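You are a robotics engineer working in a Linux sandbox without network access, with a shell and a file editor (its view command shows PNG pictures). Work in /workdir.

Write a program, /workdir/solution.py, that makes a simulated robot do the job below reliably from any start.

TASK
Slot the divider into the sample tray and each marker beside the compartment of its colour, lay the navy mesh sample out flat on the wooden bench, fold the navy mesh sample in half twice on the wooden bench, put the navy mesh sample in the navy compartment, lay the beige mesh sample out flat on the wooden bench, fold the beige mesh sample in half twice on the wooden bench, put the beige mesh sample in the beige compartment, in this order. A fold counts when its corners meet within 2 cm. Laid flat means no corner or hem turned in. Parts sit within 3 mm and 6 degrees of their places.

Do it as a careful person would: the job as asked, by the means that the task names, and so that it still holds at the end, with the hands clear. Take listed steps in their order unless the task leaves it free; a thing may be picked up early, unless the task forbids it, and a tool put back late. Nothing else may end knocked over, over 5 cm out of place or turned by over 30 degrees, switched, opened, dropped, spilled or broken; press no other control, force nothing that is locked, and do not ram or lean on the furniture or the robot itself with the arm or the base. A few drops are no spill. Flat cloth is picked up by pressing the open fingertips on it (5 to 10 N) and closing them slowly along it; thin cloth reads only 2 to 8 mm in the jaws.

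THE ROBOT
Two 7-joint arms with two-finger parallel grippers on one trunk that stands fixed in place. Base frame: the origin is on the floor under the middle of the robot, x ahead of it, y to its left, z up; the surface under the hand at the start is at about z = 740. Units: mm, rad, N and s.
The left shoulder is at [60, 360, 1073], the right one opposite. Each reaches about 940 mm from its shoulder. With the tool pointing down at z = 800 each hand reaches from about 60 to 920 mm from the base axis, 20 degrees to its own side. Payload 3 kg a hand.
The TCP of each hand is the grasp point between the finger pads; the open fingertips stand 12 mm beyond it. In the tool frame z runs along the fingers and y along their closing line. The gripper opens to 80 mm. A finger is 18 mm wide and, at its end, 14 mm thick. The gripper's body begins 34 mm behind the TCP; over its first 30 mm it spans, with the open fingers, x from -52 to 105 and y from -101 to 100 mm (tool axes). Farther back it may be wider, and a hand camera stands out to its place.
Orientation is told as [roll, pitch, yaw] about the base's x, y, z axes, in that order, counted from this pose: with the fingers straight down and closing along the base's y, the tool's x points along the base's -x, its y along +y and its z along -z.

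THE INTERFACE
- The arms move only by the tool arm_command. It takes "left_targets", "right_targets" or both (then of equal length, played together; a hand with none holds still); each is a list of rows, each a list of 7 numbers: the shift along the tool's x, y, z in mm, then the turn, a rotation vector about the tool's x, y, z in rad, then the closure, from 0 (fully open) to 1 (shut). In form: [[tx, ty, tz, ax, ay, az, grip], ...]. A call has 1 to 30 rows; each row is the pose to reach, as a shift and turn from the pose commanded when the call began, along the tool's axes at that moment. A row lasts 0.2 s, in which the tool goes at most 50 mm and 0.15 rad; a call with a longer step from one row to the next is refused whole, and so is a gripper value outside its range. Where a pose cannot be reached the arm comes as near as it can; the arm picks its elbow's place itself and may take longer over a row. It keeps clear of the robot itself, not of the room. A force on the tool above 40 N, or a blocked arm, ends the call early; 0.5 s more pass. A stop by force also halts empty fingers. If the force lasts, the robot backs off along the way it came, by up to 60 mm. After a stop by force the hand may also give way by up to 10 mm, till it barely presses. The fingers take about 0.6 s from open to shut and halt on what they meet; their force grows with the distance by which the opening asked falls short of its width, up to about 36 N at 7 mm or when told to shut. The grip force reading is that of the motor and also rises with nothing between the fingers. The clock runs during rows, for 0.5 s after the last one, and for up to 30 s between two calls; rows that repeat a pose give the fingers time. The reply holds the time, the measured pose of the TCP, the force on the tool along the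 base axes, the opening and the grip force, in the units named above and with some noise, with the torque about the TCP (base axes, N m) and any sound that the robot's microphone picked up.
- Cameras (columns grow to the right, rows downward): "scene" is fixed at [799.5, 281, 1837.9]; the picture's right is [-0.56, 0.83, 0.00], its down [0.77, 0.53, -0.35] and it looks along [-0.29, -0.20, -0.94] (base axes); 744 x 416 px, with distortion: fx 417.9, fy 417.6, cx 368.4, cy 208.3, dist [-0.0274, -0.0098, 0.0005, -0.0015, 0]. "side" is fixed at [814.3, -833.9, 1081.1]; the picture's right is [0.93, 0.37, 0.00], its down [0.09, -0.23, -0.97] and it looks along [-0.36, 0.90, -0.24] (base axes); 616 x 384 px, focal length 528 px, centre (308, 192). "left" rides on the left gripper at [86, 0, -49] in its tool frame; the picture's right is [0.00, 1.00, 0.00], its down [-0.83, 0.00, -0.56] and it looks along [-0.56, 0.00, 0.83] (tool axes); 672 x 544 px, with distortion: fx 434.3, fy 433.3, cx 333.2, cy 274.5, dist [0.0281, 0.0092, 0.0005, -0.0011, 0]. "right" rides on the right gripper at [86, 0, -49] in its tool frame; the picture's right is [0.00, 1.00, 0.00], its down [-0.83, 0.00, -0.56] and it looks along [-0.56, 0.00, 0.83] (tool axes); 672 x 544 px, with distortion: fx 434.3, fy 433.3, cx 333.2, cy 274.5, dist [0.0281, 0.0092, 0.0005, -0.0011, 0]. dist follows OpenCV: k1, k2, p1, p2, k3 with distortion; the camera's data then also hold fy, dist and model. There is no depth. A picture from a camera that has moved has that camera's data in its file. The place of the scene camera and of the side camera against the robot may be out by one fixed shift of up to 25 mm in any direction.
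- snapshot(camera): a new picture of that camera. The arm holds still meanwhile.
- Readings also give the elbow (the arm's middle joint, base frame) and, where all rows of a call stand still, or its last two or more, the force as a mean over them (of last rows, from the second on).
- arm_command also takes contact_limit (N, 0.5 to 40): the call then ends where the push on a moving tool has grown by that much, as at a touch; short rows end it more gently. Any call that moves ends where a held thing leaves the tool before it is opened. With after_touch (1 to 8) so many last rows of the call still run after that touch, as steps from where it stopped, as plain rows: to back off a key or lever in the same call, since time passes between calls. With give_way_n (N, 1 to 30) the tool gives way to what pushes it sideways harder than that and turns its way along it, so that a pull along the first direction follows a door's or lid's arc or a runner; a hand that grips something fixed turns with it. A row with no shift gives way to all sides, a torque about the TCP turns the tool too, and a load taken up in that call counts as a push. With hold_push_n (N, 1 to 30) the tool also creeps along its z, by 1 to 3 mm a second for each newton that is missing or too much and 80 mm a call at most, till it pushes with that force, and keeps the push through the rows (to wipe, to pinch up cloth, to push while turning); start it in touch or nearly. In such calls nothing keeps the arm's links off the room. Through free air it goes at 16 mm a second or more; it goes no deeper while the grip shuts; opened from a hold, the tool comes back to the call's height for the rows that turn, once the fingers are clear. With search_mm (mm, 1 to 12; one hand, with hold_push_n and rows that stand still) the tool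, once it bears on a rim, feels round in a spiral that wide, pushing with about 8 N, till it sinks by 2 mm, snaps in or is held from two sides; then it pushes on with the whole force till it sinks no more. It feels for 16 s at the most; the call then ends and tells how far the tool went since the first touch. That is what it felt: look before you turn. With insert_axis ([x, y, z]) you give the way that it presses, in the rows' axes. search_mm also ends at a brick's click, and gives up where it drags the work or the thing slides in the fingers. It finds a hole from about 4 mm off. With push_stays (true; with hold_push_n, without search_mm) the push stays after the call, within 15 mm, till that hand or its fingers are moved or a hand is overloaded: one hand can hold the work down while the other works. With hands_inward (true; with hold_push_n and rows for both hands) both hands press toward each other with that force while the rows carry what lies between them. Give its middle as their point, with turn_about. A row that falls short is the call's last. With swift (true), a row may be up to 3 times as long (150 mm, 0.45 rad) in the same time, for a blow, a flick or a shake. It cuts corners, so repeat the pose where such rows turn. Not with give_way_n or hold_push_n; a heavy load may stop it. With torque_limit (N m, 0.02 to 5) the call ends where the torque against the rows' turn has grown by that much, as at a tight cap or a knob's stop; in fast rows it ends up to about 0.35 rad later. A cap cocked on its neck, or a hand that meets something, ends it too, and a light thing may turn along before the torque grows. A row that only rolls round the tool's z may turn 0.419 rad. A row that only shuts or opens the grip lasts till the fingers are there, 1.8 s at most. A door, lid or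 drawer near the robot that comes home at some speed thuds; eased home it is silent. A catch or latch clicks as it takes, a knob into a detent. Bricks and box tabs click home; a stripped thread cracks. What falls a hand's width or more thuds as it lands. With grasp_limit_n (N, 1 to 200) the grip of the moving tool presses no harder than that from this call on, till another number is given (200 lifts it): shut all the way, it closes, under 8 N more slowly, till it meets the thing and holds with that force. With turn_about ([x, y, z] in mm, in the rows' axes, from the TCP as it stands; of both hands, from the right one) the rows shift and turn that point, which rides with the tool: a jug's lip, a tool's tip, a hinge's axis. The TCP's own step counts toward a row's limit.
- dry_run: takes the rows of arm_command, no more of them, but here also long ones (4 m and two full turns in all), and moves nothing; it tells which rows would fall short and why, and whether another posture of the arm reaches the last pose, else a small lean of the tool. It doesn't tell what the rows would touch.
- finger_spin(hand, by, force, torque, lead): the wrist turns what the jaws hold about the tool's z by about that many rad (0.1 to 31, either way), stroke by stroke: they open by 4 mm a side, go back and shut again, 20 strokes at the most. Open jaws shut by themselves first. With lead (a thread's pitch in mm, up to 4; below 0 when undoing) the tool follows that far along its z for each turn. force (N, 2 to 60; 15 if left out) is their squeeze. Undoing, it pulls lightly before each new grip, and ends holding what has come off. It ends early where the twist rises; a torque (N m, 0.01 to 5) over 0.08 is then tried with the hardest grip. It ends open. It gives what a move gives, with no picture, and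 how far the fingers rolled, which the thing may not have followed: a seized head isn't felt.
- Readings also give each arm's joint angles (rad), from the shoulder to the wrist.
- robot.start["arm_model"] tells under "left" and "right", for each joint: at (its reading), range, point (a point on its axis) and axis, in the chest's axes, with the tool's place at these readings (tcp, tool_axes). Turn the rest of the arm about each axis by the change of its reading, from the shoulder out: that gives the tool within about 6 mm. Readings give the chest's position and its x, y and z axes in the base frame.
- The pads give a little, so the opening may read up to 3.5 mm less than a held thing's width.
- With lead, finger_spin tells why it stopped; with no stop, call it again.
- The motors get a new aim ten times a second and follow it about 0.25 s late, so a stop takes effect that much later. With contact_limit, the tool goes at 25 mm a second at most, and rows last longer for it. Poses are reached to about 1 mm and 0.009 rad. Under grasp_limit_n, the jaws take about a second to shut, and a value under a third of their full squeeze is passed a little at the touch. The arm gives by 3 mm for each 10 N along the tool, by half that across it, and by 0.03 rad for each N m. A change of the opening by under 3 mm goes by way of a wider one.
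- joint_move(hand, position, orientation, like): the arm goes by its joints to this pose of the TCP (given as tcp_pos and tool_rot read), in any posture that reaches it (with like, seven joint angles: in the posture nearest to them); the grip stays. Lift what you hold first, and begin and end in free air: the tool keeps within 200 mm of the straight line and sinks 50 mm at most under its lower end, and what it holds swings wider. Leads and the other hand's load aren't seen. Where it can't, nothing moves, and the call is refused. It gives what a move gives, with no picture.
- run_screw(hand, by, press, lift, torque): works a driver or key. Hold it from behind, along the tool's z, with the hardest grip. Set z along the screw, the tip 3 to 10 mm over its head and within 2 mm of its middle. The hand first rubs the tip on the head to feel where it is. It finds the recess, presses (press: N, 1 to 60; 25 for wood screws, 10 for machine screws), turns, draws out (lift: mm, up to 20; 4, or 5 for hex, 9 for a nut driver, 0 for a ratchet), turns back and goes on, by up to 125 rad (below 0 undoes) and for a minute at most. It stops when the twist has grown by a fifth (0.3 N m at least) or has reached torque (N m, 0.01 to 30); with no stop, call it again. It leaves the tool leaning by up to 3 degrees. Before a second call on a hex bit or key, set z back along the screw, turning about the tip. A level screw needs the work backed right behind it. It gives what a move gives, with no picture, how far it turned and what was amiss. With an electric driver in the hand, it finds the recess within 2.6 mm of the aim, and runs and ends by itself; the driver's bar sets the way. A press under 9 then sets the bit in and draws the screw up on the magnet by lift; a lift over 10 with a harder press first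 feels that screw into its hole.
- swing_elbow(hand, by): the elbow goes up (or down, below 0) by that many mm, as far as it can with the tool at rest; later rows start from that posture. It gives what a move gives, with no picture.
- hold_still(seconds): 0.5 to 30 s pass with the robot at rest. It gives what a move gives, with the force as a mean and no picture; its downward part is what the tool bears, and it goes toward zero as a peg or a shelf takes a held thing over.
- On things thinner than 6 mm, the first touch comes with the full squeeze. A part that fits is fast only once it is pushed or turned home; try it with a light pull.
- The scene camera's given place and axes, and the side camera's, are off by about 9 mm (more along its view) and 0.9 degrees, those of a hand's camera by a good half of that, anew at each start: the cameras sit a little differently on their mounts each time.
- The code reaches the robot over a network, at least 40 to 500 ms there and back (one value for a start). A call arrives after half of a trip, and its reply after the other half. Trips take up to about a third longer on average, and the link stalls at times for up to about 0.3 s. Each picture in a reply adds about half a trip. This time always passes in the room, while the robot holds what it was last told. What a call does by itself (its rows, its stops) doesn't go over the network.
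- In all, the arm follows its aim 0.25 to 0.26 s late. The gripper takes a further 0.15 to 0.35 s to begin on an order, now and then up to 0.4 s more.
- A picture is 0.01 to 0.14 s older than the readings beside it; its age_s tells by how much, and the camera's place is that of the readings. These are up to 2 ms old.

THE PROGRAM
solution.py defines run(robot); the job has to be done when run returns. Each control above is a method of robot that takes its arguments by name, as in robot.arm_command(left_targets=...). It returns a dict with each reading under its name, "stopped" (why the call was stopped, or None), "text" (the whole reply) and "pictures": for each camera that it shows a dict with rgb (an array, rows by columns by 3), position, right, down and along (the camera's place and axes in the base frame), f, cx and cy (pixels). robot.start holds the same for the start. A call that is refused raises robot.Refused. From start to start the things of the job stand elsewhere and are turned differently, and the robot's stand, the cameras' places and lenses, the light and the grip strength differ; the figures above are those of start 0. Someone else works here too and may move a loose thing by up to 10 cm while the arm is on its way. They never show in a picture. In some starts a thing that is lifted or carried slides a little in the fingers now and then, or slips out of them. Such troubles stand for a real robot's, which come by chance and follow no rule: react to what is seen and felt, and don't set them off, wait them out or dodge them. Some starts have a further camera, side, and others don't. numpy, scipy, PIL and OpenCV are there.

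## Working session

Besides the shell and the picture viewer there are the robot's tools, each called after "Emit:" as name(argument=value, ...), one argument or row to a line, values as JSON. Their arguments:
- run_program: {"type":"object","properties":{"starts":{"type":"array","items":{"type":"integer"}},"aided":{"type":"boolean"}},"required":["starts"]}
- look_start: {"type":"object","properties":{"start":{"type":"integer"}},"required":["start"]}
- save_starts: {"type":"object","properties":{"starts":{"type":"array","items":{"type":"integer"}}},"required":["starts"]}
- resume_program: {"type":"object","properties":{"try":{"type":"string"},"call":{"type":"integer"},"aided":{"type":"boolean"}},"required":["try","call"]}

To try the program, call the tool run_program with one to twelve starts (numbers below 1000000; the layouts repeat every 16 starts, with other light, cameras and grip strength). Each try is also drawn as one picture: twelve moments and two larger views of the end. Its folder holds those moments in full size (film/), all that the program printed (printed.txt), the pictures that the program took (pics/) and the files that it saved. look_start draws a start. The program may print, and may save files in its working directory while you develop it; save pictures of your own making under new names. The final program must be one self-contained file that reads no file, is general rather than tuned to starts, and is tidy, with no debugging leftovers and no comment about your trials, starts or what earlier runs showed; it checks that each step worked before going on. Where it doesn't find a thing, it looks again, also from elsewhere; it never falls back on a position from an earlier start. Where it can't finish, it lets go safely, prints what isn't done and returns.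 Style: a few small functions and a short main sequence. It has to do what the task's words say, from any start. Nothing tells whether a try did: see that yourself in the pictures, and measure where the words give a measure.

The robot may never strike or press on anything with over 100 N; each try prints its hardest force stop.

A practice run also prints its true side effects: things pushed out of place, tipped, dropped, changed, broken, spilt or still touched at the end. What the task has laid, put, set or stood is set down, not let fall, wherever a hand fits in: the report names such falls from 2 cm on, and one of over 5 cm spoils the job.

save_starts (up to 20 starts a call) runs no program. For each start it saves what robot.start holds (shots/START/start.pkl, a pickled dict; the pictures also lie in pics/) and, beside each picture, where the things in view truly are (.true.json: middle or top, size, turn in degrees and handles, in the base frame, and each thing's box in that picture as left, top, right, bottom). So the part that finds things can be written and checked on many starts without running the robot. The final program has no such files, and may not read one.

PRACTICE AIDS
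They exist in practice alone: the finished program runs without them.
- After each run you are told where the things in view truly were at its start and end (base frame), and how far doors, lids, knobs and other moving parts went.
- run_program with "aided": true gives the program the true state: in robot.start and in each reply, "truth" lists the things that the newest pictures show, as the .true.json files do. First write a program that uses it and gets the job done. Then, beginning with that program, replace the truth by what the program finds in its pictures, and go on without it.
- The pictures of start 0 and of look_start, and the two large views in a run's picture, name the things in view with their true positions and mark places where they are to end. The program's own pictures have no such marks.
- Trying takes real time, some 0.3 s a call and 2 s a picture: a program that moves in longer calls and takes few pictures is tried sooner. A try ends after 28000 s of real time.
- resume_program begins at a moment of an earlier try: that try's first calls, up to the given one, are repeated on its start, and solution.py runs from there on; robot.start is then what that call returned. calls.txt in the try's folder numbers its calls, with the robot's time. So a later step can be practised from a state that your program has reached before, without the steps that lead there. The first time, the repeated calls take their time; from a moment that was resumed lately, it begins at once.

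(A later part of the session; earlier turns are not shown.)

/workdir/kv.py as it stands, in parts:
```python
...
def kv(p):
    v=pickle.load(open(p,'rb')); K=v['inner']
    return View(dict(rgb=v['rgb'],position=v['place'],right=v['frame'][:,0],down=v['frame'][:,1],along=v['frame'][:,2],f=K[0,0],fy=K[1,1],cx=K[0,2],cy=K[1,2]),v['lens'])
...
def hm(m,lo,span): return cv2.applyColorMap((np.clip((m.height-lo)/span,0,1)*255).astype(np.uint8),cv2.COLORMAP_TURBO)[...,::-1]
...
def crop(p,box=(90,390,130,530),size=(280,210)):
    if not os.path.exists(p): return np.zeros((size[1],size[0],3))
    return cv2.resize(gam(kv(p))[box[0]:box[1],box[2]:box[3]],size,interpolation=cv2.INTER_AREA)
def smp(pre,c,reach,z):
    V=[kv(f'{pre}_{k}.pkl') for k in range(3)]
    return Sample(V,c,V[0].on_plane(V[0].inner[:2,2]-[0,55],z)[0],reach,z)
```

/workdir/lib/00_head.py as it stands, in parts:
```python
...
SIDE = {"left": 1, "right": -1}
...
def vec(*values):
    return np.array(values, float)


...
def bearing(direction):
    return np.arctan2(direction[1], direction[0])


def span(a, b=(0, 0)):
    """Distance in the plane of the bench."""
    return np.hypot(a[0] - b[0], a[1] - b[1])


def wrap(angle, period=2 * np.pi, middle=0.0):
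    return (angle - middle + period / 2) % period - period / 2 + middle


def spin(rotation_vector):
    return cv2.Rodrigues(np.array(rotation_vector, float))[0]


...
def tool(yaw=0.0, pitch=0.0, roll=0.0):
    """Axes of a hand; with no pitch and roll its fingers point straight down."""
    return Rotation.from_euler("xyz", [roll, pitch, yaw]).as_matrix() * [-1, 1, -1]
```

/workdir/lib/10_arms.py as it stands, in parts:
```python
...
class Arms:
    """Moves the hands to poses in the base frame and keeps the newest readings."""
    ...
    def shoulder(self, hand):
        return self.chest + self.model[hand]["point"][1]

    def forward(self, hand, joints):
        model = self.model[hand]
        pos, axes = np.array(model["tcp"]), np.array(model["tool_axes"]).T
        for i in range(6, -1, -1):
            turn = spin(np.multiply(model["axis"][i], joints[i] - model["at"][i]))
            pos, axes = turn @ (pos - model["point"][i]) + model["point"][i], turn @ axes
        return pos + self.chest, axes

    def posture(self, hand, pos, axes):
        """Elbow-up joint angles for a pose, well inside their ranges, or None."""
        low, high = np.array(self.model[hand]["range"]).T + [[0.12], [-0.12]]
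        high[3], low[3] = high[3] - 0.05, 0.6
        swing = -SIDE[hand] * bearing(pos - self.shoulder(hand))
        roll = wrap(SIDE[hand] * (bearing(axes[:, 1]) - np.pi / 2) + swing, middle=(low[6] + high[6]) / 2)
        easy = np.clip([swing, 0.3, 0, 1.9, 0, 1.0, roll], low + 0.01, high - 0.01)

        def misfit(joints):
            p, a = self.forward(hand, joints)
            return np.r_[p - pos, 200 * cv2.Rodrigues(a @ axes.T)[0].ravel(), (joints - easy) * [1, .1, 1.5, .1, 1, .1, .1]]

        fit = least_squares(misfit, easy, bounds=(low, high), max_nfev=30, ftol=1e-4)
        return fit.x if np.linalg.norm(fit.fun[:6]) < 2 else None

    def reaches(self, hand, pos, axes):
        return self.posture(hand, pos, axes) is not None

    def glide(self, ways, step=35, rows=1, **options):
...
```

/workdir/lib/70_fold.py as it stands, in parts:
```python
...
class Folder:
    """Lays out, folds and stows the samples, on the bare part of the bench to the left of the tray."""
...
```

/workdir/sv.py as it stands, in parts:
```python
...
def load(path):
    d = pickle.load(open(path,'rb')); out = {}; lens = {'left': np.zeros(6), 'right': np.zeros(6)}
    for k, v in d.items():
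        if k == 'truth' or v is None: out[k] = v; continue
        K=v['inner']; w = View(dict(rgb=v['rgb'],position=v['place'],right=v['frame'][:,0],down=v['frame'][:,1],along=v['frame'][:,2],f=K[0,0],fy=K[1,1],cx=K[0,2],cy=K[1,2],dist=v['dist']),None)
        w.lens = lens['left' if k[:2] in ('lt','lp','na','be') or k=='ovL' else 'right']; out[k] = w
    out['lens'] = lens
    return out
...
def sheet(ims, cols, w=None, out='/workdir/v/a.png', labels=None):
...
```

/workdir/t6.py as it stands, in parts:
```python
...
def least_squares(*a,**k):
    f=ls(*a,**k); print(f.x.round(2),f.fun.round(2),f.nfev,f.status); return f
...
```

```bash
cd /workdir && cat lib/30_rigid.py lib/35_tray.py lib/36_parts.py lib/40_grasp.py; cat kv.py ms.py sm.sh
```

```text
# ---------------------------------------------------------------- finding rigid things

class Shape:
    """Points along a thing's edges: each with its edge's direction and the normals of its two faces."""

    def __init__(self, edges, spacing, least=0.4):
        rows = []
        for a, b, first, second in edges:
            length = np.linalg.norm(b - a)
            count = max(2, round(length / spacing))
            rows += [(a + (b - a) * (i + 0.5) / count, (b - a) / length, first, second) for i in range(count)]
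        self.points, self.along, *self.faces = np.moveaxis(np.array(rows, np.float32), 1, 0)
        self.least = least * len(rows)

    def project(self, view, centres, axes):
        """For many poses: the points' pixels, their edges' normals in the picture, and which of them show."""
        place, matrix = view.camera()
        turn = np.moveaxis(matrix @ axes, 1, 0).astype(np.float32)
        u, v, w = turn @ self.points.T + (matrix @ (centres - place).T).astype(np.float32)[..., None]
        du, dv, dw = turn @ self.along.T
        w = np.maximum(w, 1)
        u, v = u / w, v / w
        nx, ny = dv - v * dw, u * dw - du
        length = np.sqrt(nx * nx + ny * ny) + 1e-6
        sight = np.einsum("ni,nij->nj", place - centres, axes).astype(np.float32)
        facing = np.maximum(*(sight @ face.T - (self.points * face).sum(1) for face in self.faces))
        pixels = np.stack([u, v], -1)
        return pixels, nx / length, ny / length, (facing > 0.05 * w) & view.shows(pixels)

    def score(self, views, centres, axes, scale=0):
        """How well the edges lie on edges of the pictures at each pose, from about 0 to 1."""
        centres, axes, total, count = centres.reshape(-1, 3), axes.reshape(-1, 3, 3), 0, 0
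        for view in views:
            pixels, nx, ny, seen = self.project(view, centres, axes)
            grain = sample(view.grain[scale], pixels)
            total = total + (seen * (grain[..., 0] * (nx * nx - ny * ny) + grain[..., 1] * 2 * nx * ny)).sum(1)
            count = count + seen.sum(1)
        return np.squeeze(total / np.maximum(count, self.least))

    def hunt(self, views, centres, axes, spread, rounds=7):
        """The best pose near the given ones, by random steps that shrink; spread is three shifts and three turns."""
        random = np.random.default_rng(0)
        for k in range(rounds):
            scores = self.score(views, centres, axes, int(k < rounds / 2))
            best = np.argsort(-scores)[:24]
            if k == rounds - 1:
                return centres[best[0]], axes[best[0]]
            parents = np.tile(best, 20)
            steps = random.normal(size=(len(parents), 6)) * spread * 0.62 ** k
            steps[:len(best)] = 0
            centres, axes = centres[parents] + steps[:, :3], Rotation.from_rotvec(steps[:, 3:]).as_matrix() @ axes[parents]

    def match(self, view, centre, axes, reach, signed):
        """The picture's edge nearest to each visible point: indices, pixels, normals and weights."""
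        pixels, nx, ny, seen = (value[0] for value in self.project(view, centre[None], axes[None]))
        pixels, normals, steps = pixels[seen], np.c_[nx, ny][seen], np.arange(-reach - 1, reach + 1.1, 0.5)
        line = pixels[:, None] + steps[:, None] * normals[:, None]
        profile = sum(sample(view.rgb, line + k * normals[:, None, ::-1] * [1, -1]) for k in (-2, -1, 0, 1, 2)) / 5
        slope = ndimage.gaussian_filter1d(profile, 1.4, axis=1, order=1)
        slope = np.maximum(slope[..., :2].sum(-1), 0) if signed else np.linalg.norm(slope, axis=-1)
        rank = slope * np.exp(-(steps / reach) ** 2)
        rank[:, 1:-1] *= (slope[:, 1:-1] >= slope[:, 2:]) & (slope[:, 1:-1] >= slope[:, :-2])
        best = rank[:, 1:-1].argmax(1) + 1
        before, peak, after = (slope[np.arange(len(best)), best + k] for k in (-1, 0, 1))
        offset = steps[best] + 0.25 * np.clip((after - before) / (2 * peak - before - after + 1e-6), -2, 2)
        weight = peak / (peak + 0.04 * view.rgb.mean()) * (rank[:, 1:-1].max(1, initial=0) > 0)
        return np.flatnonzero(seen), pixels + offset[:, None] * normals, normals, weight

    def fit(self, views, centre, axes, free, lenses=(), signed=False, seeds=None):
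        """Refines the free ones of a pose's three shifts and three turns, and the given lenses with it."""
        def apply(x):
            change = np.zeros(6)
            change[list(free)] = x[:len(free)]
            for i, lens in enumerate(lenses):
                lens[:] = x[len(free) + 1 + 6 * i:][:6] * [.01, .01, .01, 1, 1, 1]
            return centre + change[:3], spin(change[3:] * 0.01) @ axes

        def misfit(x):
            c, a = apply(x)
            gaps = [weight * (((view.pixels(self.points[i] @ a.T + c) - found) * normals).sum(1) + x[len(free)] * signed)
                    for view, (i, found, normals, weight) in zip(views, matches)]
            return np.r_[np.concatenate(gaps), 0.02 * x[:len(free)], 0.3 * x[len(free):]]

        x = np.r_[np.zeros(len(free) + 1), np.ravel([lens / [.01, .01, .01, 1, 1, 1] for lens in lenses])]
        for reach in (4, 3, 2, 2):
            matches = [self.match(view, *pose, reach, signed) for view, pose in zip(views, seeds or [apply(x)] * len(views))]
            x = least_squares(misfit, x, loss="cauchy", f_scale=5 if seeds else reach / 8, max_nfev=15).x
            seeds = None
        self.res = misfit(x); self.x = x; self.matches = matches
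        return apply(x)


def frame_edges(x, y, z, length, width, bright_inside):
    """A level rectangle's edges, run so that their normals in a picture point to the bright side."""
    ring = [vec(x + i * length / 2, y + j * width / 2, z) for i, j in ((-1, -1), (1, -1), (1, 1), (-1, 1))]
    ring = ring if bright_inside else ring[::-1]
    return [(ring[i - 1], ring[i], UP, UP) for i in range(4)]


def box_edges(size):
    half, unit = np.diag(size) / 2, np.eye(3)
    return [(a * half[i - 1] + b * half[i - 2] - half[i], a * half[i - 1] + b * half[i - 2] + half[i],
             a * unit[i - 1], b * unit[i - 2]) for i in range(3) for a in (-1, 1) for b in (-1, 1)]


# ---------------------------------------------------------------- the tray

SLOT = {"navy": vec(-100, -120, 16), "beige": vec(100, -120, 16), "divider": vec(0, 31, 6)}
COMPARTMENT = {"navy": vec(-100, 31, 6), "beige": vec(100, 31, 6)}
TRAY_HEIGHT = 30.0
TRAY_RIM = (frame_edges(0, 0, TRAY_HEIGHT, 410, 310, True) + frame_edges(0, 31, TRAY_HEIGHT, 394, 232, False))
TRAY = Shape(TRAY_RIM + [edge for colour in COMPARTMENT for edge in
                         frame_edges(*COMPARTMENT[colour], 40, 120, colour == "beige")
                         + frame_edges(*SLOT[colour][:2], TRAY_HEIGHT, 14.6, 50.6, False)], 6, least=0.08)


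def tray_in(view):
    """The tray's pose from one picture, going by its navy label, or None."""
    count, labels, stats, _ = cv2.connectedComponentsWithStats((view.blue > 0.6).astype(np.uint8))
    found = []
    for label in np.flatnonzero(stats[1:, 4] > 200) + 1:
        spots = view.on_plane(np.argwhere(labels == label)[:, ::-1], BENCH + 6)[:, :2]
        middle, size, degrees = cv2.minAreaRect(spots.astype(np.float32))
        if 90 < max(size) < 150 and 25 < min(size) < 60:
            axes = yawed(np.radians(degrees) + (size[0] > size[1]) * np.pi / 2 + vec(0, np.pi))
            pose = TRAY.hunt([view], at(middle, BENCH + 6) - axes @ COMPARTMENT["navy"], axes, [6, 6, 5, .01, .01, .03])
            found.append((TRAY.score([view], *pose), pose))
    score, pose = max(found, key=lambda item: item[0], default=(0, None))
    log('tray_in', score)
    return pose if score > 0.2 else None


def tray_near(view, centre, axes, reach):
    """The tray's pose from one picture, if it is within reach of a given pose, or None."""
    centres, turns = combine(grid(centre, reach, min(8, reach / 2)), yawed(np.arange(-reach, reach + 1, 8) / 200) @ axes)
    best = np.argsort(-Shape(TRAY_RIM, 20).score([view], centres, turns, 1))[:300]
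    pose = TRAY.hunt([view], centres[best], turns[best], [3, 3, 0, 0, 0, 0.015])
    log('tray_near', TRAY.score([view], *pose), pose[0] - centre)
    return TRAY.fit([view], *pose, [0, 1, 5], signed=True) if TRAY.score([view], *pose) > 0.5 else None
# ---------------------------------------------------------------- the divider and the markers

NAME = {"divider": "divider", "navy": "navy marker", "beige": "beige marker"}
SIZE = {"divider": vec(231, 8, 36), "navy": vec(50, 14, 42), "beige": vec(50, 14, 42)}
STANCES = (np.eye(3), spin([np.pi / 2, 0, 0]), spin([0, np.pi / 2, 0]))


class Box(Shape):
    """A box's shape; it scores low on edges that run on beyond its corners, and a brown one on other colours."""

    def __init__(self, size, spacing, brown=False):
        edges = box_edges(size)
        self.skin = brown and Shape([(size * [-0.48, y, z], size * [0.48, y, z], *[vec(0, 2 * y, 0)] * 2)
                                     for y in (-0.5, 0.5) for z in (-0.44, -0.25, 0.25, 0.44)], 2 * spacing)
        super().__init__(edges, spacing)
        self.beyond = Shape([(end + way * 5, end + way * 17, *faces) for a, b, *faces in edges
                             for end, way in ((a, (a - b) / np.linalg.norm(a - b)), (b, (b - a) / np.linalg.norm(a - b)))
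                             if np.linalg.norm(a - b) > 20], 12)

    def score(self, views, centre, axes, scale=0):
        score = super().score(views, centre, axes, scale) - 0.6 * np.maximum(self.beyond.score(views, centre, axes, scale), 0)
        for view in views if self.skin else ():
            pixels, _, _, seen = self.skin.project(view, centre.reshape(-1, 3), axes.reshape(-1, 3, 3))
            score = score + 0.5 / len(views) * np.squeeze((seen * (sample(view.brown, pixels) - 0.7)).mean(1) * 2)
        return score


BOX = {name: Box(size, size[0] / 12, name == "divider") for name, size in SIZE.items()}


def face_colour(views, name, centre, axes):
    """Blueness and brightness, against the bench, of the faces that a box at this pose would show."""
    blues, lights = [], []
    skin = lattice(*[np.linspace(-1, 1, 6)] * 3)
    skin = skin[(abs(skin) == 1).sum(1) == 1]
    points, normals = centre + (skin * SIZE[name] / 2) @ axes.T, np.fix(skin) @ axes.T
    for view in views:
        pixels, sight = view.pixels(points), view.place - points
        pixels = pixels[view.shows(pixels) & ((sight * normals).sum(1) > 0.3 * np.linalg.norm(sight, axis=1))]
        blues += list(sample(view.blue, pixels))
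        lights += list(sample(view.light, pixels))
    return (np.median(blues), np.median(lights)) if blues else (np.nan, np.nan)


def has_colour(views, name, centre, axes):
    blue, light = face_colour(views, name, centre, axes)
    return {"navy": blue > 0.45, "beige": blue < 0.35 and light > -0.5, "divider": blue < 0.45 and light < -0.3}[name]


def lettering(views, centre, axes):
    """How much rougher a marker's faces are near its top, where the name stands, than lower down."""
    x, z = np.meshgrid(np.arange(-18, 19, 3), [15.5, 13, 10.5, 0, -5, -10, -15])
    total, weights = 0, 0.3
    for view in views:
        sight = (view.place - centre) @ axes
        pixels = view.pixels(centre + np.stack([x, 0 * x + 7 * np.sign(sight[1]), z], -1) @ axes.T)
        rough = abs(np.diff(sample(view.light, pixels))).mean(1)
        weight = view.shows(pixels).all() * (sight[1] / np.linalg.norm(sight)) ** 2 * 4
        total, weights = total + weight * (rough[:3].mean() - 2 * rough[3:].mean()), weights + weight
    return np.clip(2 * total / weights, -0.25, 0.25)


def rate(views, name, centre, axes):
    """How surely the part is at a pose, and the pose with the part's top as its z."""
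    flips = [axes, axes * [1, -1, -1]]
    marks = [0.01 * flip[2, 2] + (name != "divider") * lettering(views, centre, flip) for flip in flips]
    score = (BOX[name].score(views, centre, axes) + max(marks)) * has_colour(views, name, centre, axes)
    return score, (centre, flips[np.argmax(marks)])


def search_part(views, name, spot, reach, level=5):
    """The pose of a part that rests within reach of a spot, about that high above the bench, or None."""
    size, marker = SIZE[name], name != "divider"
    spots, busy = grid(at(spot, BENCH + level + 15), reach, 6), 0
    for view in views:
        pixels = view.pixels(spots)
        cue = blur(np.linalg.norm(view.grain[0], axis=2), 9) if marker else -blur(view.light, 3) / 4
        busy = busy + view.shows(pixels) * (sample(cue, pixels) > 0.1)
    spots = spots[busy >= 2]
    if len(spots) < 2:
        return None
    rough, turns, found = Box(size, size[0] / 4), yawed(np.arange(0, np.pi, 12 / size[0])), []
    tilts = [spin([x, y * 40 / size[0], 0]) for x, y in ((0, 0), (0.3, 0), (-0.3, 0), (0, 0.35), (0, -0.35))]
    for stance, tries in zip(STANCES, (8, 3, 3) if marker else (2, 2)):
        centres, axes = combine(spots + UP * (abs(stance[2]) @ size / 2 - 15), turns @ stance)
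        scores = np.concatenate([np.ravel(rough.score(views, centres[i:i + 2000], axes[i:i + 2000], 1))
                                 for i in range(0, len(centres), 2000)])
        for _ in range(tries):
            best, yaw = centres[scores.argmax()], bearing(axes[scores.argmax()] @ stance[0])
            scores[np.linalg.norm(centres - best, axis=1) < 0.4 * size[0]] = -9
            near = yawed(yaw + np.arange(-6, 7) * 12 / size[0])
            guesses = combine(grid(best, 12, 4), np.concatenate([near @ tilt @ stance for tilt in tilts]))
            found.append(rate(views, name, *BOX[name].hunt(views, *guesses, [4, 4, 5, *[8 / size[0]] * 3], 8)))
    log(name, sorted([round(float(f[0]), 2) for f in found])[::-1][:4])
    score, pose = max(found, key=lambda item: item[0])
    flat = BOX[name].hunt(views, *combine(grid(pose[0], 4, 2), levelled(pose[1])[None]), [2, 2, 4, 0, 0, 4 / size[0]])
    if BOX[name].score(views, *flat) > BOX[name].score(views, *pose) - (0.03 if marker else 0.12):
        pose = flat
    return refine(views, name, *pose) if score > 0.62 else None


def levelled(axes):
    """The nearest axes of which one is plumb."""
    plumb = axes[:, np.argmax(abs(axes[2]))]
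    return spin(np.cross(plumb * np.sign(plumb[2]), UP) / np.sinc(np.arccos(min(1, abs(plumb[2]))) / np.pi)) @ axes


def refine(views, name, centre, axes):
    """Fits a part's pose to the pictures; a part that rests level stays level."""
    return BOX[name].fit(views, centre, axes, [0, 1, 2, 5] if abs(axes[2]).max() > 0.9999 else range(6))
# ---------------------------------------------------------------- planning grasps

def hand_points(gap):
    """Points on the outside of a hand, in its tool frame."""
    x, side, outer, z = lattice([-9, 0, 9], [-1, 1], [0, 0.5, 1], np.arange(TIP, -35, -7.5)).T
    fingers = np.c_[x, side * (gap / 2 + outer * (14 + 0.6 * (TIP - z))), z]
    return np.r_[fingers, lattice(np.linspace(-52, 105, 12), np.linspace(-100, 100, 14), [-34])]


def clearance(points, boxes):
    """The least distance from the points to boxes given as (centre, axes, size)."""
    return min(np.linalg.norm(np.maximum(abs((points - centre) @ axes) - size / 2, 0), axis=1).min()
               for centre, axes, size in boxes)


def fixed_boxes(tray):
    """The tray's walls and floor, and the bench under it."""
    centre, axes = tray
    blocks = [(0, -120, 15, 410, 70, 30), (0, 151, 15, 410, 8, 30), (-201, 0, 15, 8, 310, 30), (201, 0, 15, 8, 310, 30),
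              (0, 0, 3, 410, 310, 6), (0, 0, -100, 4000, 4000, 200)]
    return [(centre + axes @ block[:3], axes, vec(*block[3:])) for block in blocks]


def seat(tray, name):
    """The pose of a part that sits in its slot."""
    centre, axes = tray
    return centre + axes @ (SLOT[name] + UP * SIZE[name][2] / 2), axes @ yawed(np.pi / 2)


class Grasp(NamedTuple):
    point: np.ndarray       # the TCP in the part's frame
    frame: np.ndarray       # the tool's axes in the part's frame, once the pads hold it
    skew: float             # how far the pads slant against the part before they close
    width: float

    def gap(self):
        return self.width + 16 + 40 * abs(self.skew)

    def hand(self, pose, closed=True):
        """The hand's pose for a pose of the part."""
        slant = spin(self.frame[:, 0] * self.skew * (not closed))
        return pose[0] + pose[1] @ self.point, pose[1] @ slant @ self.frame


def grasps(name, axes):
    """Ways to hold a part as it rests, the plainest first."""
    size, unit, options = SIZE[name], np.eye(3), []
    top = np.argmax(abs(axes[2]))
    up = unit[top] * np.sign(axes[2, top])
    deepest = size[1] - TIP - 2 if top == 1 else 9
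    leans, skews = np.radians([0, -11, 11, -22, 22, -33, 33, -45, 45, -57, 57]), np.radians([0, -5, 5, -10, 10, -15, 15, -20, 20])
    for across in (k for k in range(3) if k != top and size[k] < 60):
        shifts = (0, -13, 13) if name != "divider" else (45, 60, 75, 90) if across == 1 else (65, 85)
        for sign, shift, lean, skew, rise in lattice([-1, 1], shifts, leans, skews, (0, 4)):
            frame = np.c_[np.cross(unit[across] * sign, -up), unit[across] * sign, -up]
            point = up * (size[top] / 2 - deepest + rise) + frame[:, 0] * shift
            cost = abs(lean) + 2.5 * abs(skew) + abs(shift) / 100 + rise / 10
            options.append((cost, Grasp(point, frame @ spin([0, lean, 0]), skew, size[across])))
    return [grasp for _, grasp in sorted(options, key=lambda option: option[0])]


def plan_transfer(arms, options, pose, goals, boxes):
    """One of the grasps, and one of the goals to which the right hand can take the part with it, or None."""
    def room(pos, axes, points):
        far = np.linalg.norm(pos - 207 * axes[:, 2] - arms.shoulder("right")) > 800
        return 0 if far else clearance(pos + points @ axes.T, boxes)

    def reaches(pos, axes):
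        return arms.reaches("right", pos, axes) and arms.reaches("right", pos + UP * 60, axes)

    for margin in (6, 1):
        for grasp in options:
            points, (pos, axes) = hand_points(grasp.gap()), grasp.hand(pose, closed=False)
            if room(pos, axes, points) > 1 and room(pos + UP * 6, axes, points) > margin:
                free = [goal for goal in goals if room(*grasp.hand(goal), points) > 1]
                goal = free and reaches(pos, axes) and next((goal for goal in free if reaches(*grasp.hand(goal))), None)
                if goal:
                    return grasp, goal
    return None
exec(open('/workdir/sv.py').read())
def kv(p):
    v=pickle.load(open(p,'rb')); K=v['inner']
    return View(dict(rgb=v['rgb'],position=v['place'],right=v['frame'][:,0],down=v['frame'][:,1],along=v['frame'][:,2],f=K[0,0],fy=K[1,1],cx=K[0,2],cy=K[1,2]),v['lens'])
import re, os
def hm(m,lo,span): return cv2.applyColorMap((np.clip((m.height-lo)/span,0,1)*255).astype(np.uint8),cv2.COLORMAP_TURBO)[...,::-1]
def gam(v): r=v.rgb; return 255*(r/255)**(0.6 if np.median(r[150:350,250:420])<110 else 1.3)
def crop(p,box=(90,390,130,530),size=(280,210)):
    if not os.path.exists(p): return np.zeros((size[1],size[0],3))
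    return cv2.resize(gam(kv(p))[box[0]:box[1],box[2]:box[3]],size,interpolation=cv2.INTER_AREA)
def smp(pre,c,reach,z):
    V=[kv(f'{pre}_{k}.pkl') for k in range(3)]
    return Sample(V,c,V[0].on_plane(V[0].inner[:2,2]-[0,55],z)[0],reach,z)
import sys,cv2,numpy as np
# ms.py RUN cols width  start:n,n,n ...
run,cols,w=sys.argv[1],int(sys.argv[2]),int(sys.argv[3]); ims=[]
for a in sys.argv[4:]:
    s,ns=a.split(':')
    for n in ns.split(','):
        for k in (range(int(n.split('-')[0]),int(n.split('-')[-1])+1)):
            im=cv2.imread(f'/workdir/runs/{run}_start{s}/s{k:02d}.jpg')
            if im is None: continue
            im=cv2.resize(im[70:-130,50:-50],(w,w*460//560),interpolation=cv2.INTER_AREA); cv2.putText(im,f'{s}:{k}',(2,14),0,0.5,(0,0,255),2); ims.append(im)
ims+=[ims[0]*0]*(-len(ims)%cols)
cv2.imwrite('/workdir/v/a.png',np.vstack([np.hstack(ims[i:i+cols]) for i in range(0,len(ims),cols)]))
#!/bin/bash
# sm.sh run [pattern]: short logs of a run
date; for d in /workdir/runs/$1_*; do echo "== $(basename $d)"; grep -v "^  #" $d/log.txt | grep -E "${2:-.}" | sed 's/\.0\b//g' | cut -c1-${3:-130}; done
```

```bash
cd /workdir && cat exp/p2.py; for d in runs/032_*; do echo $d; grep -v "^  #" $d/log.txt | cut -c1-200 | head -30; done; ls shots | tr '\n' ' '; grep -h "fold2\|gathered" runs/031_*/log.txt | cut -c1-30 | tr '\n' ';'
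```

```text
def run(robot):
    robot = Spy(robot); a = Arms(robot); n = startno()
    J = lambda h: np.round(a.now[h+'_joint angles'],2).tolist()
    if n == 2:
        for x in (320, 340, 360, 380):
            for y in (195, 280):
                a.park('left'); ok = a.travel('left', vec(x,y,920), tool(0.03)); p = a.posture('left', vec(x,y,920), tool(0.03))
                log('T', x, y, ok, J('left'), p)
        for y in (360, 200, 50, -100):
          for x in (280, 300, 330, 360):
            o = []
            a.travel('left', vec(450,y,1100), tool())
            for z in (1130, 1060, 1000, 920, 850, 760):
                f = a.axes('left'); r = robot.dry_run(left_targets=[[*(f.T@(vec(x,y,z)-a.pos('left'))).tolist(),0,0,0,0]])
                o.append(r['text'][:400] if (x,y,z) in ((280,360,1060),(360,50,1000)) else ('short' in r['text'].lower(), a.reaches('left', vec(x,y,z), tool())))
            log('D', x, y, o)
    else:
        a.park('right'); a.look('left', vec(520,0,740), 490, 0.12)
        for h,y in (('left',157),('right',-141)):
            log('T', a.travel(h, vec(393,y,920), tool(0.02)), J(h), a.now[h+'_elbow'])
        a.glide({h:[(vec(393,y,800),)] for h,y in (('left',157),('right',-141))}); log(J('left'), J('right'))
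        a.glide({h:[(vec(393,y,800),)] for h,y in (('left',138),('right',-122))}); log(J('left'), J('right'))
        robot.snapshot(camera='scene')
        a.glide({h:[(vec(393,y,1000),)] for h,y in (('left',138),('right',-122))})
        a.glide({h:[(vec(324,y,1130),)] for h,y in (('left',50),('right',-355))}); log(J('left'), J('right'))
        a.glide({h:[(vec(x,y,z),) for x,z in ((283,1130),(273,1060),(353,980),(493,850))] for h,y in (('left',45),('right',-350))}, step=32); log(J('left'), J('right')); log(a.now['text'][:700])
runs/032_start2
T 320 195 True [1.73, -1.47, -1.35, 2.87, -1.34, 1.54, 1.5] [1.73, -1.48, -1.35, 2.87, -1.34, 1.54, 1.49]
T 320 280 False [-0.75, -0.26, -0.02, 2.22, -0.01, 1.17, -0.46] None
T 340 195 True [1.48, -0.74, -1.12, 2.88, -0.9, 0.89, 1.2] [1.52, -0.81, -1.17, 2.87, -0.97, 0.95, 1.24]
T 340 280 False [-0.74, -0.26, -0.02, 2.23, -0.01, 1.17, -0.46] None
T 360 195 True [1.13, -0.44, -0.73, 2.87, -0.48, 0.66, 0.87] [1.19, -0.45, -0.79, 2.87, -0.52, 0.68, 0.9]
T 360 280 True [1.41, -1.38, -1.34, 2.87, -1.3, 1.44, 1.17] [1.4, -1.33, -1.33, 2.87, -1.27, 1.4, 1.16]
T 380 195 True [0.46, -0.29, 0.02, 2.84, 0.01, 0.6, 0.5] [0.48, -0.29, -0.0, 2.84, -0.0, 0.59, 0.51]
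T 380 280 True [1.22, -0.75, -1.15, 2.86, -0.93, 0.9, 0.93] [1.18, -0.7, -1.1, 2.87, -0.86, 0.85, 0.88]
D 280 360 [(False, True), 'every row is in reach', (False, False), (True, False), (True, False), (False, True)]
D 300 360 [(False, True), (False, True), (False, False), (True, False), (True, False), (False, True)]
D 330 360 [(False, True), (False, True), (False, False), (False, False), (False, False), (False, True)]
D 360 360 [(False, True), (False, True), (False, True), (False, False), (False, False), (False, True)]
D 280 200 [(False, True), (False, True), (False, True), (False, False), (False, False), (False, True)]
D 300 200 [(False, True), (False, True), (False, True), (False, False), (False, False), (False, True)]
D 330 200 [(False, True), (False, True), (False, True), (False, True), (False, True), (False, True)]
D 360 200 [(False, True), (False, True), (False, True), (False, True), (False, True), (False, True)]
D 280 50 [(False, True), (False, True), (False, True), (False, True), (False, True), (False, True)]
D 300 50 [(False, True), (False, True), (False, True), (False, True), (False, True), (False, True)]
D 330 50 [(False, True), (False, True), (False, True), (False, True), (False, True), (False, True)]
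D 360 50 [(False, True), (False, True), 'every row is in reach', (False, True), (False, True), (False, True)]
D 280 -100 [(False, True), (False, True), (False, True), (False, True), (False, True), (False, True)]
D 300 -100 [(False, True), (False, True), (False, True), (False, True), (False, True), (False, True)]
D 330 -100 [(False, True), (False, True), (False, True), (False, True), (False, True), (False, True)]
D 360 -100 [(False, True), (False, True), (False, True), (False, True), (False, True), (False, True)]
runs/032_start7
T True [2.38, 0.88, -1.74, 2.66, 1.07, 1.04, -0.19] [-52.4, 138.4, 1284.7]
T True [2.37, 0.91, -1.72, 2.63, 1.09, 1.08, -0.2] [-58.5, -133.9, 1275.6]
[1.66, 0.39, -0.91, 2.67, 0.96, 0.38, -0.12] [2.07, 0.91, -1.25, 2.58, 1.42, 0.86, -0.36]
[1.16, 0.25, -0.47, 2.69, 0.46, 0.25, 0.27] [2.09, 0.92, -1.25, 2.55, 1.4, 0.87, -0.3]
[1.3, -0.51, -0.37, 2.39, -0.19, 1.24, 1.05] [2.32, 1.2, -2.58, 2.68, 0.52, 1.6, -0.6]
[1.16, 0.38, -0.5, 2.26, 0.34, 0.56, 0.41] [1.51, 0.74, -1.36, 2.52, 1.13, 0.82, -0.76]
time: 29.2
left_tcp_pos: [492.3, 42.7, 849.5]
left_tool_rot: [0.0, 0.0, 0.019]
left_contact_force: [-0.2, 0.4, 0.9]
left_torque: [-0.01, 0.01, 0.03]
left_grip_width: 80.1
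left_gripper_force: 0.0
left_joint angles: [1.155, 0.384, -0.501, 2.262, 0.342, 0.565, 0.414]
left_elbow: [169.2, 205.7, 1338.4]
right_tcp_pos: [493.7, -349.5, 851.9]
right_tool_rot: [-0.002, 0.0, 0.021]
right_contact_force: [0.4, -0.5, 1.0]
right_torque: [0.02, 0.02, 0.01]
right_grip_width: 80.0
right_gripper_force: 0.3
right_joint angles: [1.513, 0.742, -1.363, 2.524, 1.127, 0.82, -0.761]
right_elbow: [154.9, -142.3, 1293.0]
left joints allow a turn about the tool's z of: [5.061, -2.094]
right joints allow a turn about th
0 1 10 11 12 13 14 15 2 3 4 5 6 7 8 9 fold2 right 8.7 [529.38, 46.73;gathered 8.9;fold2 right 10.4 [489.63, 181.;gathered 4.3;fold2 right 9.8 [526.29, 114.5;gathered 7.1;fold2 right 6.3 [446.18, 153.0;gathered 3.5;fold2 right 9.3 [492.83, -1.87;gathered 9.7;fold2 right 9.6 [539.43, 94.49;gathered 11.2;fold2 right 7.8 [524.78, 111.9;gathered 5.4;fold2 right 8.3 [547.32, 125.4;gathered 11.3;fold2 right 10.4 [547.12, 97.2;gathered 11.3;fold2 right 8.7 [557.28, 99.57;gathered 10.7;
```

```bash
cd /workdir && python3 - <<'E'
import json,glob,numpy as np
for s in range(16):
    T={}
    for f in glob.glob(f'shots/{s}/pics/*.true.json'):
        d=json.load(open(f)); d=d if isinstance(d,list) else d.get('things',d)
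        for t in d: T[t['name']]=t
    if s==0: print({k:{kk:vv for kk,vv in v.items() if kk in('size','centre','corners','top','middle')} for k,v in T.items() if 'rest' in k or 'beige mesh' in k or 'bench' in k})
    try:
        b=[v for k,v in T.items() if 'bench' in k][0]; tr=T['sample tray']; r=[v for k,v in T.items() if 'rest' in k][0]; be=T['beige mesh sample']; na=T['navy mesh sample']
        c=lambda t:np.array(t.get('centre',t.get('top',t.get('middle'))))
        edge=c(tr)[0]-285; side=c(tr)[1]+400
        print(s,int(edge),int(side),'rest',(c(r)[:2]-[edge,side]).round().astype(int).tolist(),int(r.get('yaw',r.get('turn',0))),'beige',(np.array(be['corners'])[:,:2]-[edge,side]).round().astype(int).tolist(),'navy',(c(na)[:2]-[edge,side]).round().astype(int).tolist())
    except Exception as e: print(s,e,list(T))
E
```

```text
{'wooden bench': {'top': [723.0, -160.0, 740.0], 'size': [1530.0, 810.0]}, 'beige mesh sample': {'centre': [768.0, 385.0, 757.0], 'corners': [[628.0, 363.0, 745.0], [769.0, 202.0, 742.0], [897.0, 328.0, 752.0], [747.0, 532.0, 759.0]]}, 'divider rest': {'centre': [783.0, 50.0, 749.0], 'size': [250.0, 100.0, 19.0]}}
0 318 100 rest [465, -50] -90 beige [[310, 263], [451, 102], [579, 228], [429, 432]] navy [138, 307]
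1 list index out of range ['tray divider', 'navy marker', 'beige marker', 'navy mesh sample', 'wooden bench', 'navy compartment', 'beige mesh sample', 'beige compartment', 'sample tray']
2 268 50 rest [472, -49] -87 beige [[321, 266], [461, 109], [589, 230], [444, 432]] navy [138, 307]
3 268 -100 rest [465, -50] -90 beige [[332, 462], [441, 133], [583, 234], [481, 449]] navy [138, 306]
4 318 50 rest [465, -50] -90 beige [[356, 480], [414, 134], [569, 212], [500, 441]] navy [138, 307]
5 268 50 rest [460, -49] -94 beige [[312, 436], [448, 119], [584, 232], [461, 438]] navy [138, 306]
6 268 -150 rest [465, -50] -90 beige [[393, 482], [418, 143], [580, 200], [536, 436]] navy [138, 307]
7 318 0 rest [465, -50] -90 beige [[302, 472], [431, 153], [571, 267], [466, 464]] navy [138, 307]
8 318 0 rest [464, -66] -91 beige [[315, 318], [449, 153], [587, 270], [432, 480]] navy [138, 306]
9 318 0 rest [472, -65] -92 beige [[296, 451], [428, 134], [567, 244], [445, 451]] navy [138, 307]
10 268 50 rest [469, -58] -92 beige [[299, 446], [438, 127], [573, 242], [449, 446]] navy [138, 307]
11 318 0 rest [465, -50] -90 beige [[282, 422], [499, 154], [601, 298], [426, 461]] navy [138, 307]
12 368 50 rest [467, -71] -94 beige [[374, 503], [432, 162], [592, 241], [518, 466]] navy [138, 307]
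13 318 0 rest [472, -66] -91 beige [[326, 474], [429, 153], [575, 250], [475, 464]] navy [138, 306]
14 318 0 rest [465, -50] -90 beige [[315, 435], [424, 109], [572, 213], [463, 424]] navy [138, 307]
15 318 0 rest [474, -77] -101 beige [[355, 488], [438, 150], [588, 242], [529, 448]] navy [138, 307]
```

```bash
cd /workdir && cat sv.py | head -20; python3 - <<'E'
import pickle,numpy as np
exec(open('/workdir/kv.py').read())
class R: pass
for s in (0,2,3,6,7,12):
    r=R(); r.start=pickle.load(open(f'shots/{s}/start.pkl','rb')); a=Arms(r)
    print(s,a.chest,np.round(a.shoulder('left')),np.round(np.array(a.model['left']['range']).T,2).tolist() if s in(0,7) else '')
    if s in (0,7):
      for z in (755,800,870,920,1000,1060,1130):
        print(z,[ (lambda j: None if j is None else round(float(j[2]),1))(a.posture('left',vec(60+rad*np.cos(.3),360-rad*np.sin(.3),z),tool())) for rad in range(220,420,20)])
E
```

```text
import pickle, glob, sys, numpy as np, cv2
src = ''.join(open(f).read() for f in sorted(glob.glob('/workdir/lib/[0-8]*.py')))
exec(src); log = lambda *a: None
def load(path):
    d = pickle.load(open(path,'rb')); out = {}; lens = {'left': np.zeros(6), 'right': np.zeros(6)}
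    for k, v in d.items():
        if k == 'truth' or v is None: out[k] = v; continue
        K=v['inner']; w = View(dict(rgb=v['rgb'],position=v['place'],right=v['frame'][:,0],down=v['frame'][:,1],along=v['frame'][:,2],f=K[0,0],fy=K[1,1],cx=K[0,2],cy=K[1,2],dist=v['dist']),None)
        w.lens = lens['left' if k[:2] in ('lt','lp','na','be') or k=='ovL' else 'right']; out[k] = w
    out['lens'] = lens
    return out
SV = {int(p.split('start')[1].split('/')[0]): p for p in glob.glob('/workdir/runs/024_*/survey.pkl')}
def sheet(ims, cols, w=None, out='/workdir/v/a.png', labels=None):
    ims = [np.clip(i,0,255).astype(np.uint8) for i in ims]
    ims = [cv2.cvtColor(i, cv2.COLOR_GRAY2RGB) if i.ndim==2 else i for i in ims]
    if w: ims = [cv2.resize(i,(w,int(i.shape[0]*w/i.shape[1])),interpolation=cv2.INTER_AREA if w<i.shape[1] else cv2.INTER_CUBIC) for i in ims]
    H = max(i.shape[0] for i in ims); W = max(i.shape[1] for i in ims); rows = -(-len(ims)//cols)
    S = np.zeros((rows*H, cols*W, 3), np.uint8)
    for k,i in enumerate(ims):
        y,x = k//cols*H, k%cols*W; S[y:y+i.shape[0], x:x+i.shape[1]] = i
0 [-1.000e-01 -0.000e+00  1.073e+03] [  60.  360. 1073.] [[-2.86, -1.73, -2.86, 0.1, -2.86, -0.58, -3.65], [2.86, 1.73, 2.86, 3.04, 2.86, 3.12, 2.08]]
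755 [-0.2, -0.1, 0.0, 0.2, 0.2, 0.1, 0.0, -0.0, 0.0, 0.0]
800 [None, None, None, None, -1.3, -1.0, -0.5, 0.0, 0.0, 0.0]
870 [None, None, None, None, None, -1.5, -1.2, -0.0, -0.0, -0.0]
920 [None, None, None, None, None, -1.2, -0.9, -0.0, -0.0, -0.1]
1000 [None, None, None, -1.0, -0.8, -0.0, 0.0, -0.0, 0.0, -0.0]
1060 [None, 0.7, 0.5, 0.0, -0.0, -0.0, -0.0, -0.0, -0.0, -0.0]
1130 [0.0, 0.0, 0.0, 0.0, 0.0, 0.0, 0.0, 0.0, 0.0, 0.0]
2 [1.0000e-01 0.0000e+00 1.0729e+03] [  60.  360. 1073.] 
3 [2.000e-01 3.000e-01 1.073e+03] [  60.  360. 1073.] 
6 [   0.     0.  1072.9] [  60.  360. 1073.] 
7 [-1.000e-01 -0.000e+00  1.073e+03] [  60.  360. 1073.] [[-2.86, -1.73, -2.86, 0.1, -2.86, -0.58, -3.65], [2.86, 1.73, 2.86, 3.04, 2.86, 3.12, 2.08]]
755 [-0.2, -0.1, -0.3, -0.2, -0.2, -0.3, -0.1, -0.1, -0.0, -0.1]
800 [None, None, None, None, -1.3, -1.0, -0.5, -0.0, -0.0, -0.0]
870 [None, None, None, None, None, -1.6, -1.2, -0.1, -0.0, -0.0]
920 [None, None, None, None, None, -1.3, -0.9, -0.5, -0.7, -1.7]
1000 [None, None, None, -1.0, -0.8, -0.4, -0.2, -0.0, -0.0, -0.0]
1060 [None, -0.7, -0.5, -0.4, -0.1, -0.0, -0.0, -0.0, -0.0, 0.0]
1130 [-0.0, 0.0, -0.0, -0.0, 0.0, -0.0, -0.1, -0.0, 0.0, -0.0]
12 [ 2.0000e-01 -1.0000e-01  1.0729e+03] [  60.  360. 1073.] 
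```

```bash
cd /workdir && python3 - <<'E'
import re
s=open('lib/10_arms.py').read()
old=s[s.index("    def posture("):s.index("    def reaches(")]
new='''    def posture(self, hand, pos, axes):
        """Elbow-up joint angles for a pose, well inside their ranges and with the elbow clear of the trunk, or None."""
        low, high = np.array(self.model[hand]["range"]).T + [[0.12], [-0.12]]
        low[3] = 0.6
        swing = -SIDE[hand] * bearing(pos - self.shoulder(hand))
        roll = wrap(SIDE[hand] * (bearing(axes[:, 1]) - np.pi / 2) + swing, middle=(low[6] + high[6]) / 2)
        joints = easy = np.clip([swing, 0.3, 0, 1.9, 0, 1.0, roll], low + 0.01, high - 0.01)

        def misfit(joints, stiffness):
            p, a = self.forward(hand, joints)
            return np.r_[p - pos, 200 * cv2.Rodrigues(a @ axes.T)[0].ravel(), (joints - easy) * [1, .1, 1.5, .1, 1, .1, .1] * stiffness]

        for stiffness in (30, 1):
            fit = least_squares(misfit, joints, bounds=(low, high), max_nfev=20, ftol=1e-3, args=[stiffness])
            joints = fit.x
        return joints if np.linalg.norm(fit.fun[:6]) < 2 and span(self.forward(hand, joints, 3)[0]) > 230 else None

'''
s=s.replace(old,new)
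old=s[s.index("    def forward("):s.index("    def posture(")]
new='''    def forward(self, hand, joints, links=7):
        """The pose of the hand at these joint angles; with fewer links, the place of the joint after them."""
        model = self.model[hand]
        pos, axes = np.array([*model["point"], model["tcp"]][links]), np.array(model["tool_axes"]).T
        for i in reversed(range(links)):
            turn = spin(np.multiply(model["axis"][i], joints[i] - model["at"][i]))
            pos, axes = turn @ (pos - model["point"][i]) + model["point"][i], turn @ axes
        return pos + self.chest, axes

'''
s=s.replace(old,new)
open('lib/10_arms_new.txt','w').write(s)
import pickle,numpy as np,time
exec(open('/workdir/kv.py').read()); Old=Arms; exec(s)
class R: pass
r=R(); r.start=pickle.load(open(f'shots/7/start.pkl','rb')); a=Arms(r); o=Old(r)
print(a.forward('left',r.start['left_joint angles'],3)[0], r.start['left_elbow'])
for z in (755,800,870,920,1000,1060):
    print(z,[ (lambda j: None if j is None else round(float(j[2]),1))(a.posture('left',vec(60+rad*np.cos(.3),360-rad*np.sin(.3),z),tool())) for rad in range(220,420,20)])
rng=np.random.default_rng(0); n=[0]*4; T=[0,0]; sw=[]
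for k in range(300):
    p=vec(rng.uniform(330,900),rng.uniform(-600,300),rng.uniform(760,1150)); ax=tool(rng.uniform(-1.8,1.8),rng.uniform(-.8,.4),rng.normal(0,.2))
    t=time.time(); j=a.posture('right',p,ax); T[0]+=time.time()-t; t=time.time(); k=o.posture('right',p,ax); T[1]+=time.time()-t
    n[(j is not None)+2*(k is not None)]+=1
    if j is not None and k is not None: sw.append((abs(j[2]),abs(k[2]),span(a.forward('right',j,3)[0])))
    elif k is not None: print('lost',p.round(),k.round(1),round(span(a.forward('right',k,3)[0])))
print(n,T,np.percentile(sw,[5,50,90,100],axis=0).round(2))
E
```

```text
[ 107.59694958  348.48507771 1395.88873494] [107.9, 347.2, 1394.4]
755 [-0.2, None, 0.0, 0.4, 0.2, -0.0, -0.0, -0.0, -0.0, -0.0]
800 [None, None, None, None, -1.1, -0.6, 0.0, 0.0, 0.0, 0.0]
870 [None, None, None, None, None, None, 0.0, 0.0, 0.0, 0.0]
920 [None, None, None, None, None, 0.9, 0.0, 0.0, 0.0, 0.0]
1000 [None, None, None, 0.8, 0.2, 0.0, 0.0, 0.0, 0.0, 0.0]
1060 [0.6, 0.4, 0.0, 0.0, 0.0, 0.0, 0.0, 0.0, 0.0, 0.0]
lost [ 415.  275. 1107.] [ 1.1  0.4 -0.   1.5 -0.3  1.   0.1] 228
lost [ 659.  -58. 1135.] [ 1.7  0.5 -1.3  1.9  0.1  0.7  2. ] 222
lost [618. 134. 845.] [ 1.4  1.2 -1.   1.4  0.8  1.   2. ] 178
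lost [ 417. -421.  929.] [ 0.3 -0.3 -0.8  2.8 -2.1  0.   1.6] 428
lost [396.   2. 763.] [ 1.6  0.6 -0.6  2.3  0.2  0.5  2. ] 163
lost [448. -51. 765.] [ 2.   1.1 -1.   2.2  0.5  0.6  2. ] 57
lost [337. 237. 853.] [ 1.7  0.8 -0.6  1.6  0.1  1.   2. ] 109
lost [ 560.  138. 1109.] [ 1.2  0.6 -0.3  1.2 -0.6  1.5  2. ] 228
lost [374.  93. 808.] [ 1.2  0.5 -0.2  2.2 -0.9  0.4  1.2] 232
lost [ 556.  179. 1050.] [ 1.3  0.9 -0.5  0.9 -0.3  1.6  2. ] 210
lost [470. 174. 829.] [ 1.6  0.8 -0.7  2.  -0.5  0.   1.7] 138
lost [338. 238. 885.] [ 1.4  0.8 -0.1  1.4 -0.5  1.4  0.2] 154
lost [ 501. -179.  903.] [ 1.7  0.4 -1.1  2.4 -0.5  0.8  2. ] 226
lost [409. 127. 890.] [ 1.5  0.5 -0.4  2.4  0.4 -0.5  0.5] 183
lost [ 567.   94. 1149.] [ 1.6  0.6 -1.2  1.5  0.5  1.3  2. ] 201
lost [360. 297. 925.] [ 1.3  0.6 -0.1  1.8 -0.5  0.5  0.9] 194
lost [335. 283. 818.] [ 1.3  0.8 -0.2  1.6  0.3  0.8  2. ] 178
lost [399. 103. 849.] [ 1.2  0.6 -0.3  1.9  0.2  1.   2. ] 219
[78, 2, 18, 202] [6.317355155944824, 6.734498500823975] [[0.0000e+00 0.0000e+00 2.5946e+02]
 [4.0000e-02 4.0000e-02 3.8038e+02]
 [2.5000e-01 2.5000e-01 5.0340e+02]
 [1.3400e+00 1.3400e+00 6.0099e+02]]
```

```bash
cd /workdir && sed 's/> 230 else None/> 185 else None/' lib/10_arms_new.txt > lib/10_arms.py && rm lib/10_arms_new.txt
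python3 - <<'E'
exec(open('/workdir/kv.py').read())
ims=[]
for s in (1,3,7,8,9,11):
    m=smp(f'runs/031_start{s}/navy_stack','navy',120,754)
    ims.append(cv2.resize(hm(m,740,40),None,fx=1.2,fy=1.2))
for s in (1,3,7,8,9,11):
    ims.append(crop(f'runs/031_start{s}/navy_stack_corner.pkl',(110,350,190,480),(288,238)))
sheet([ims[i] for i in (0,1,2,6,7,8,3,4,5,9,10,11)],3)
E
```

```text
(no output)
```

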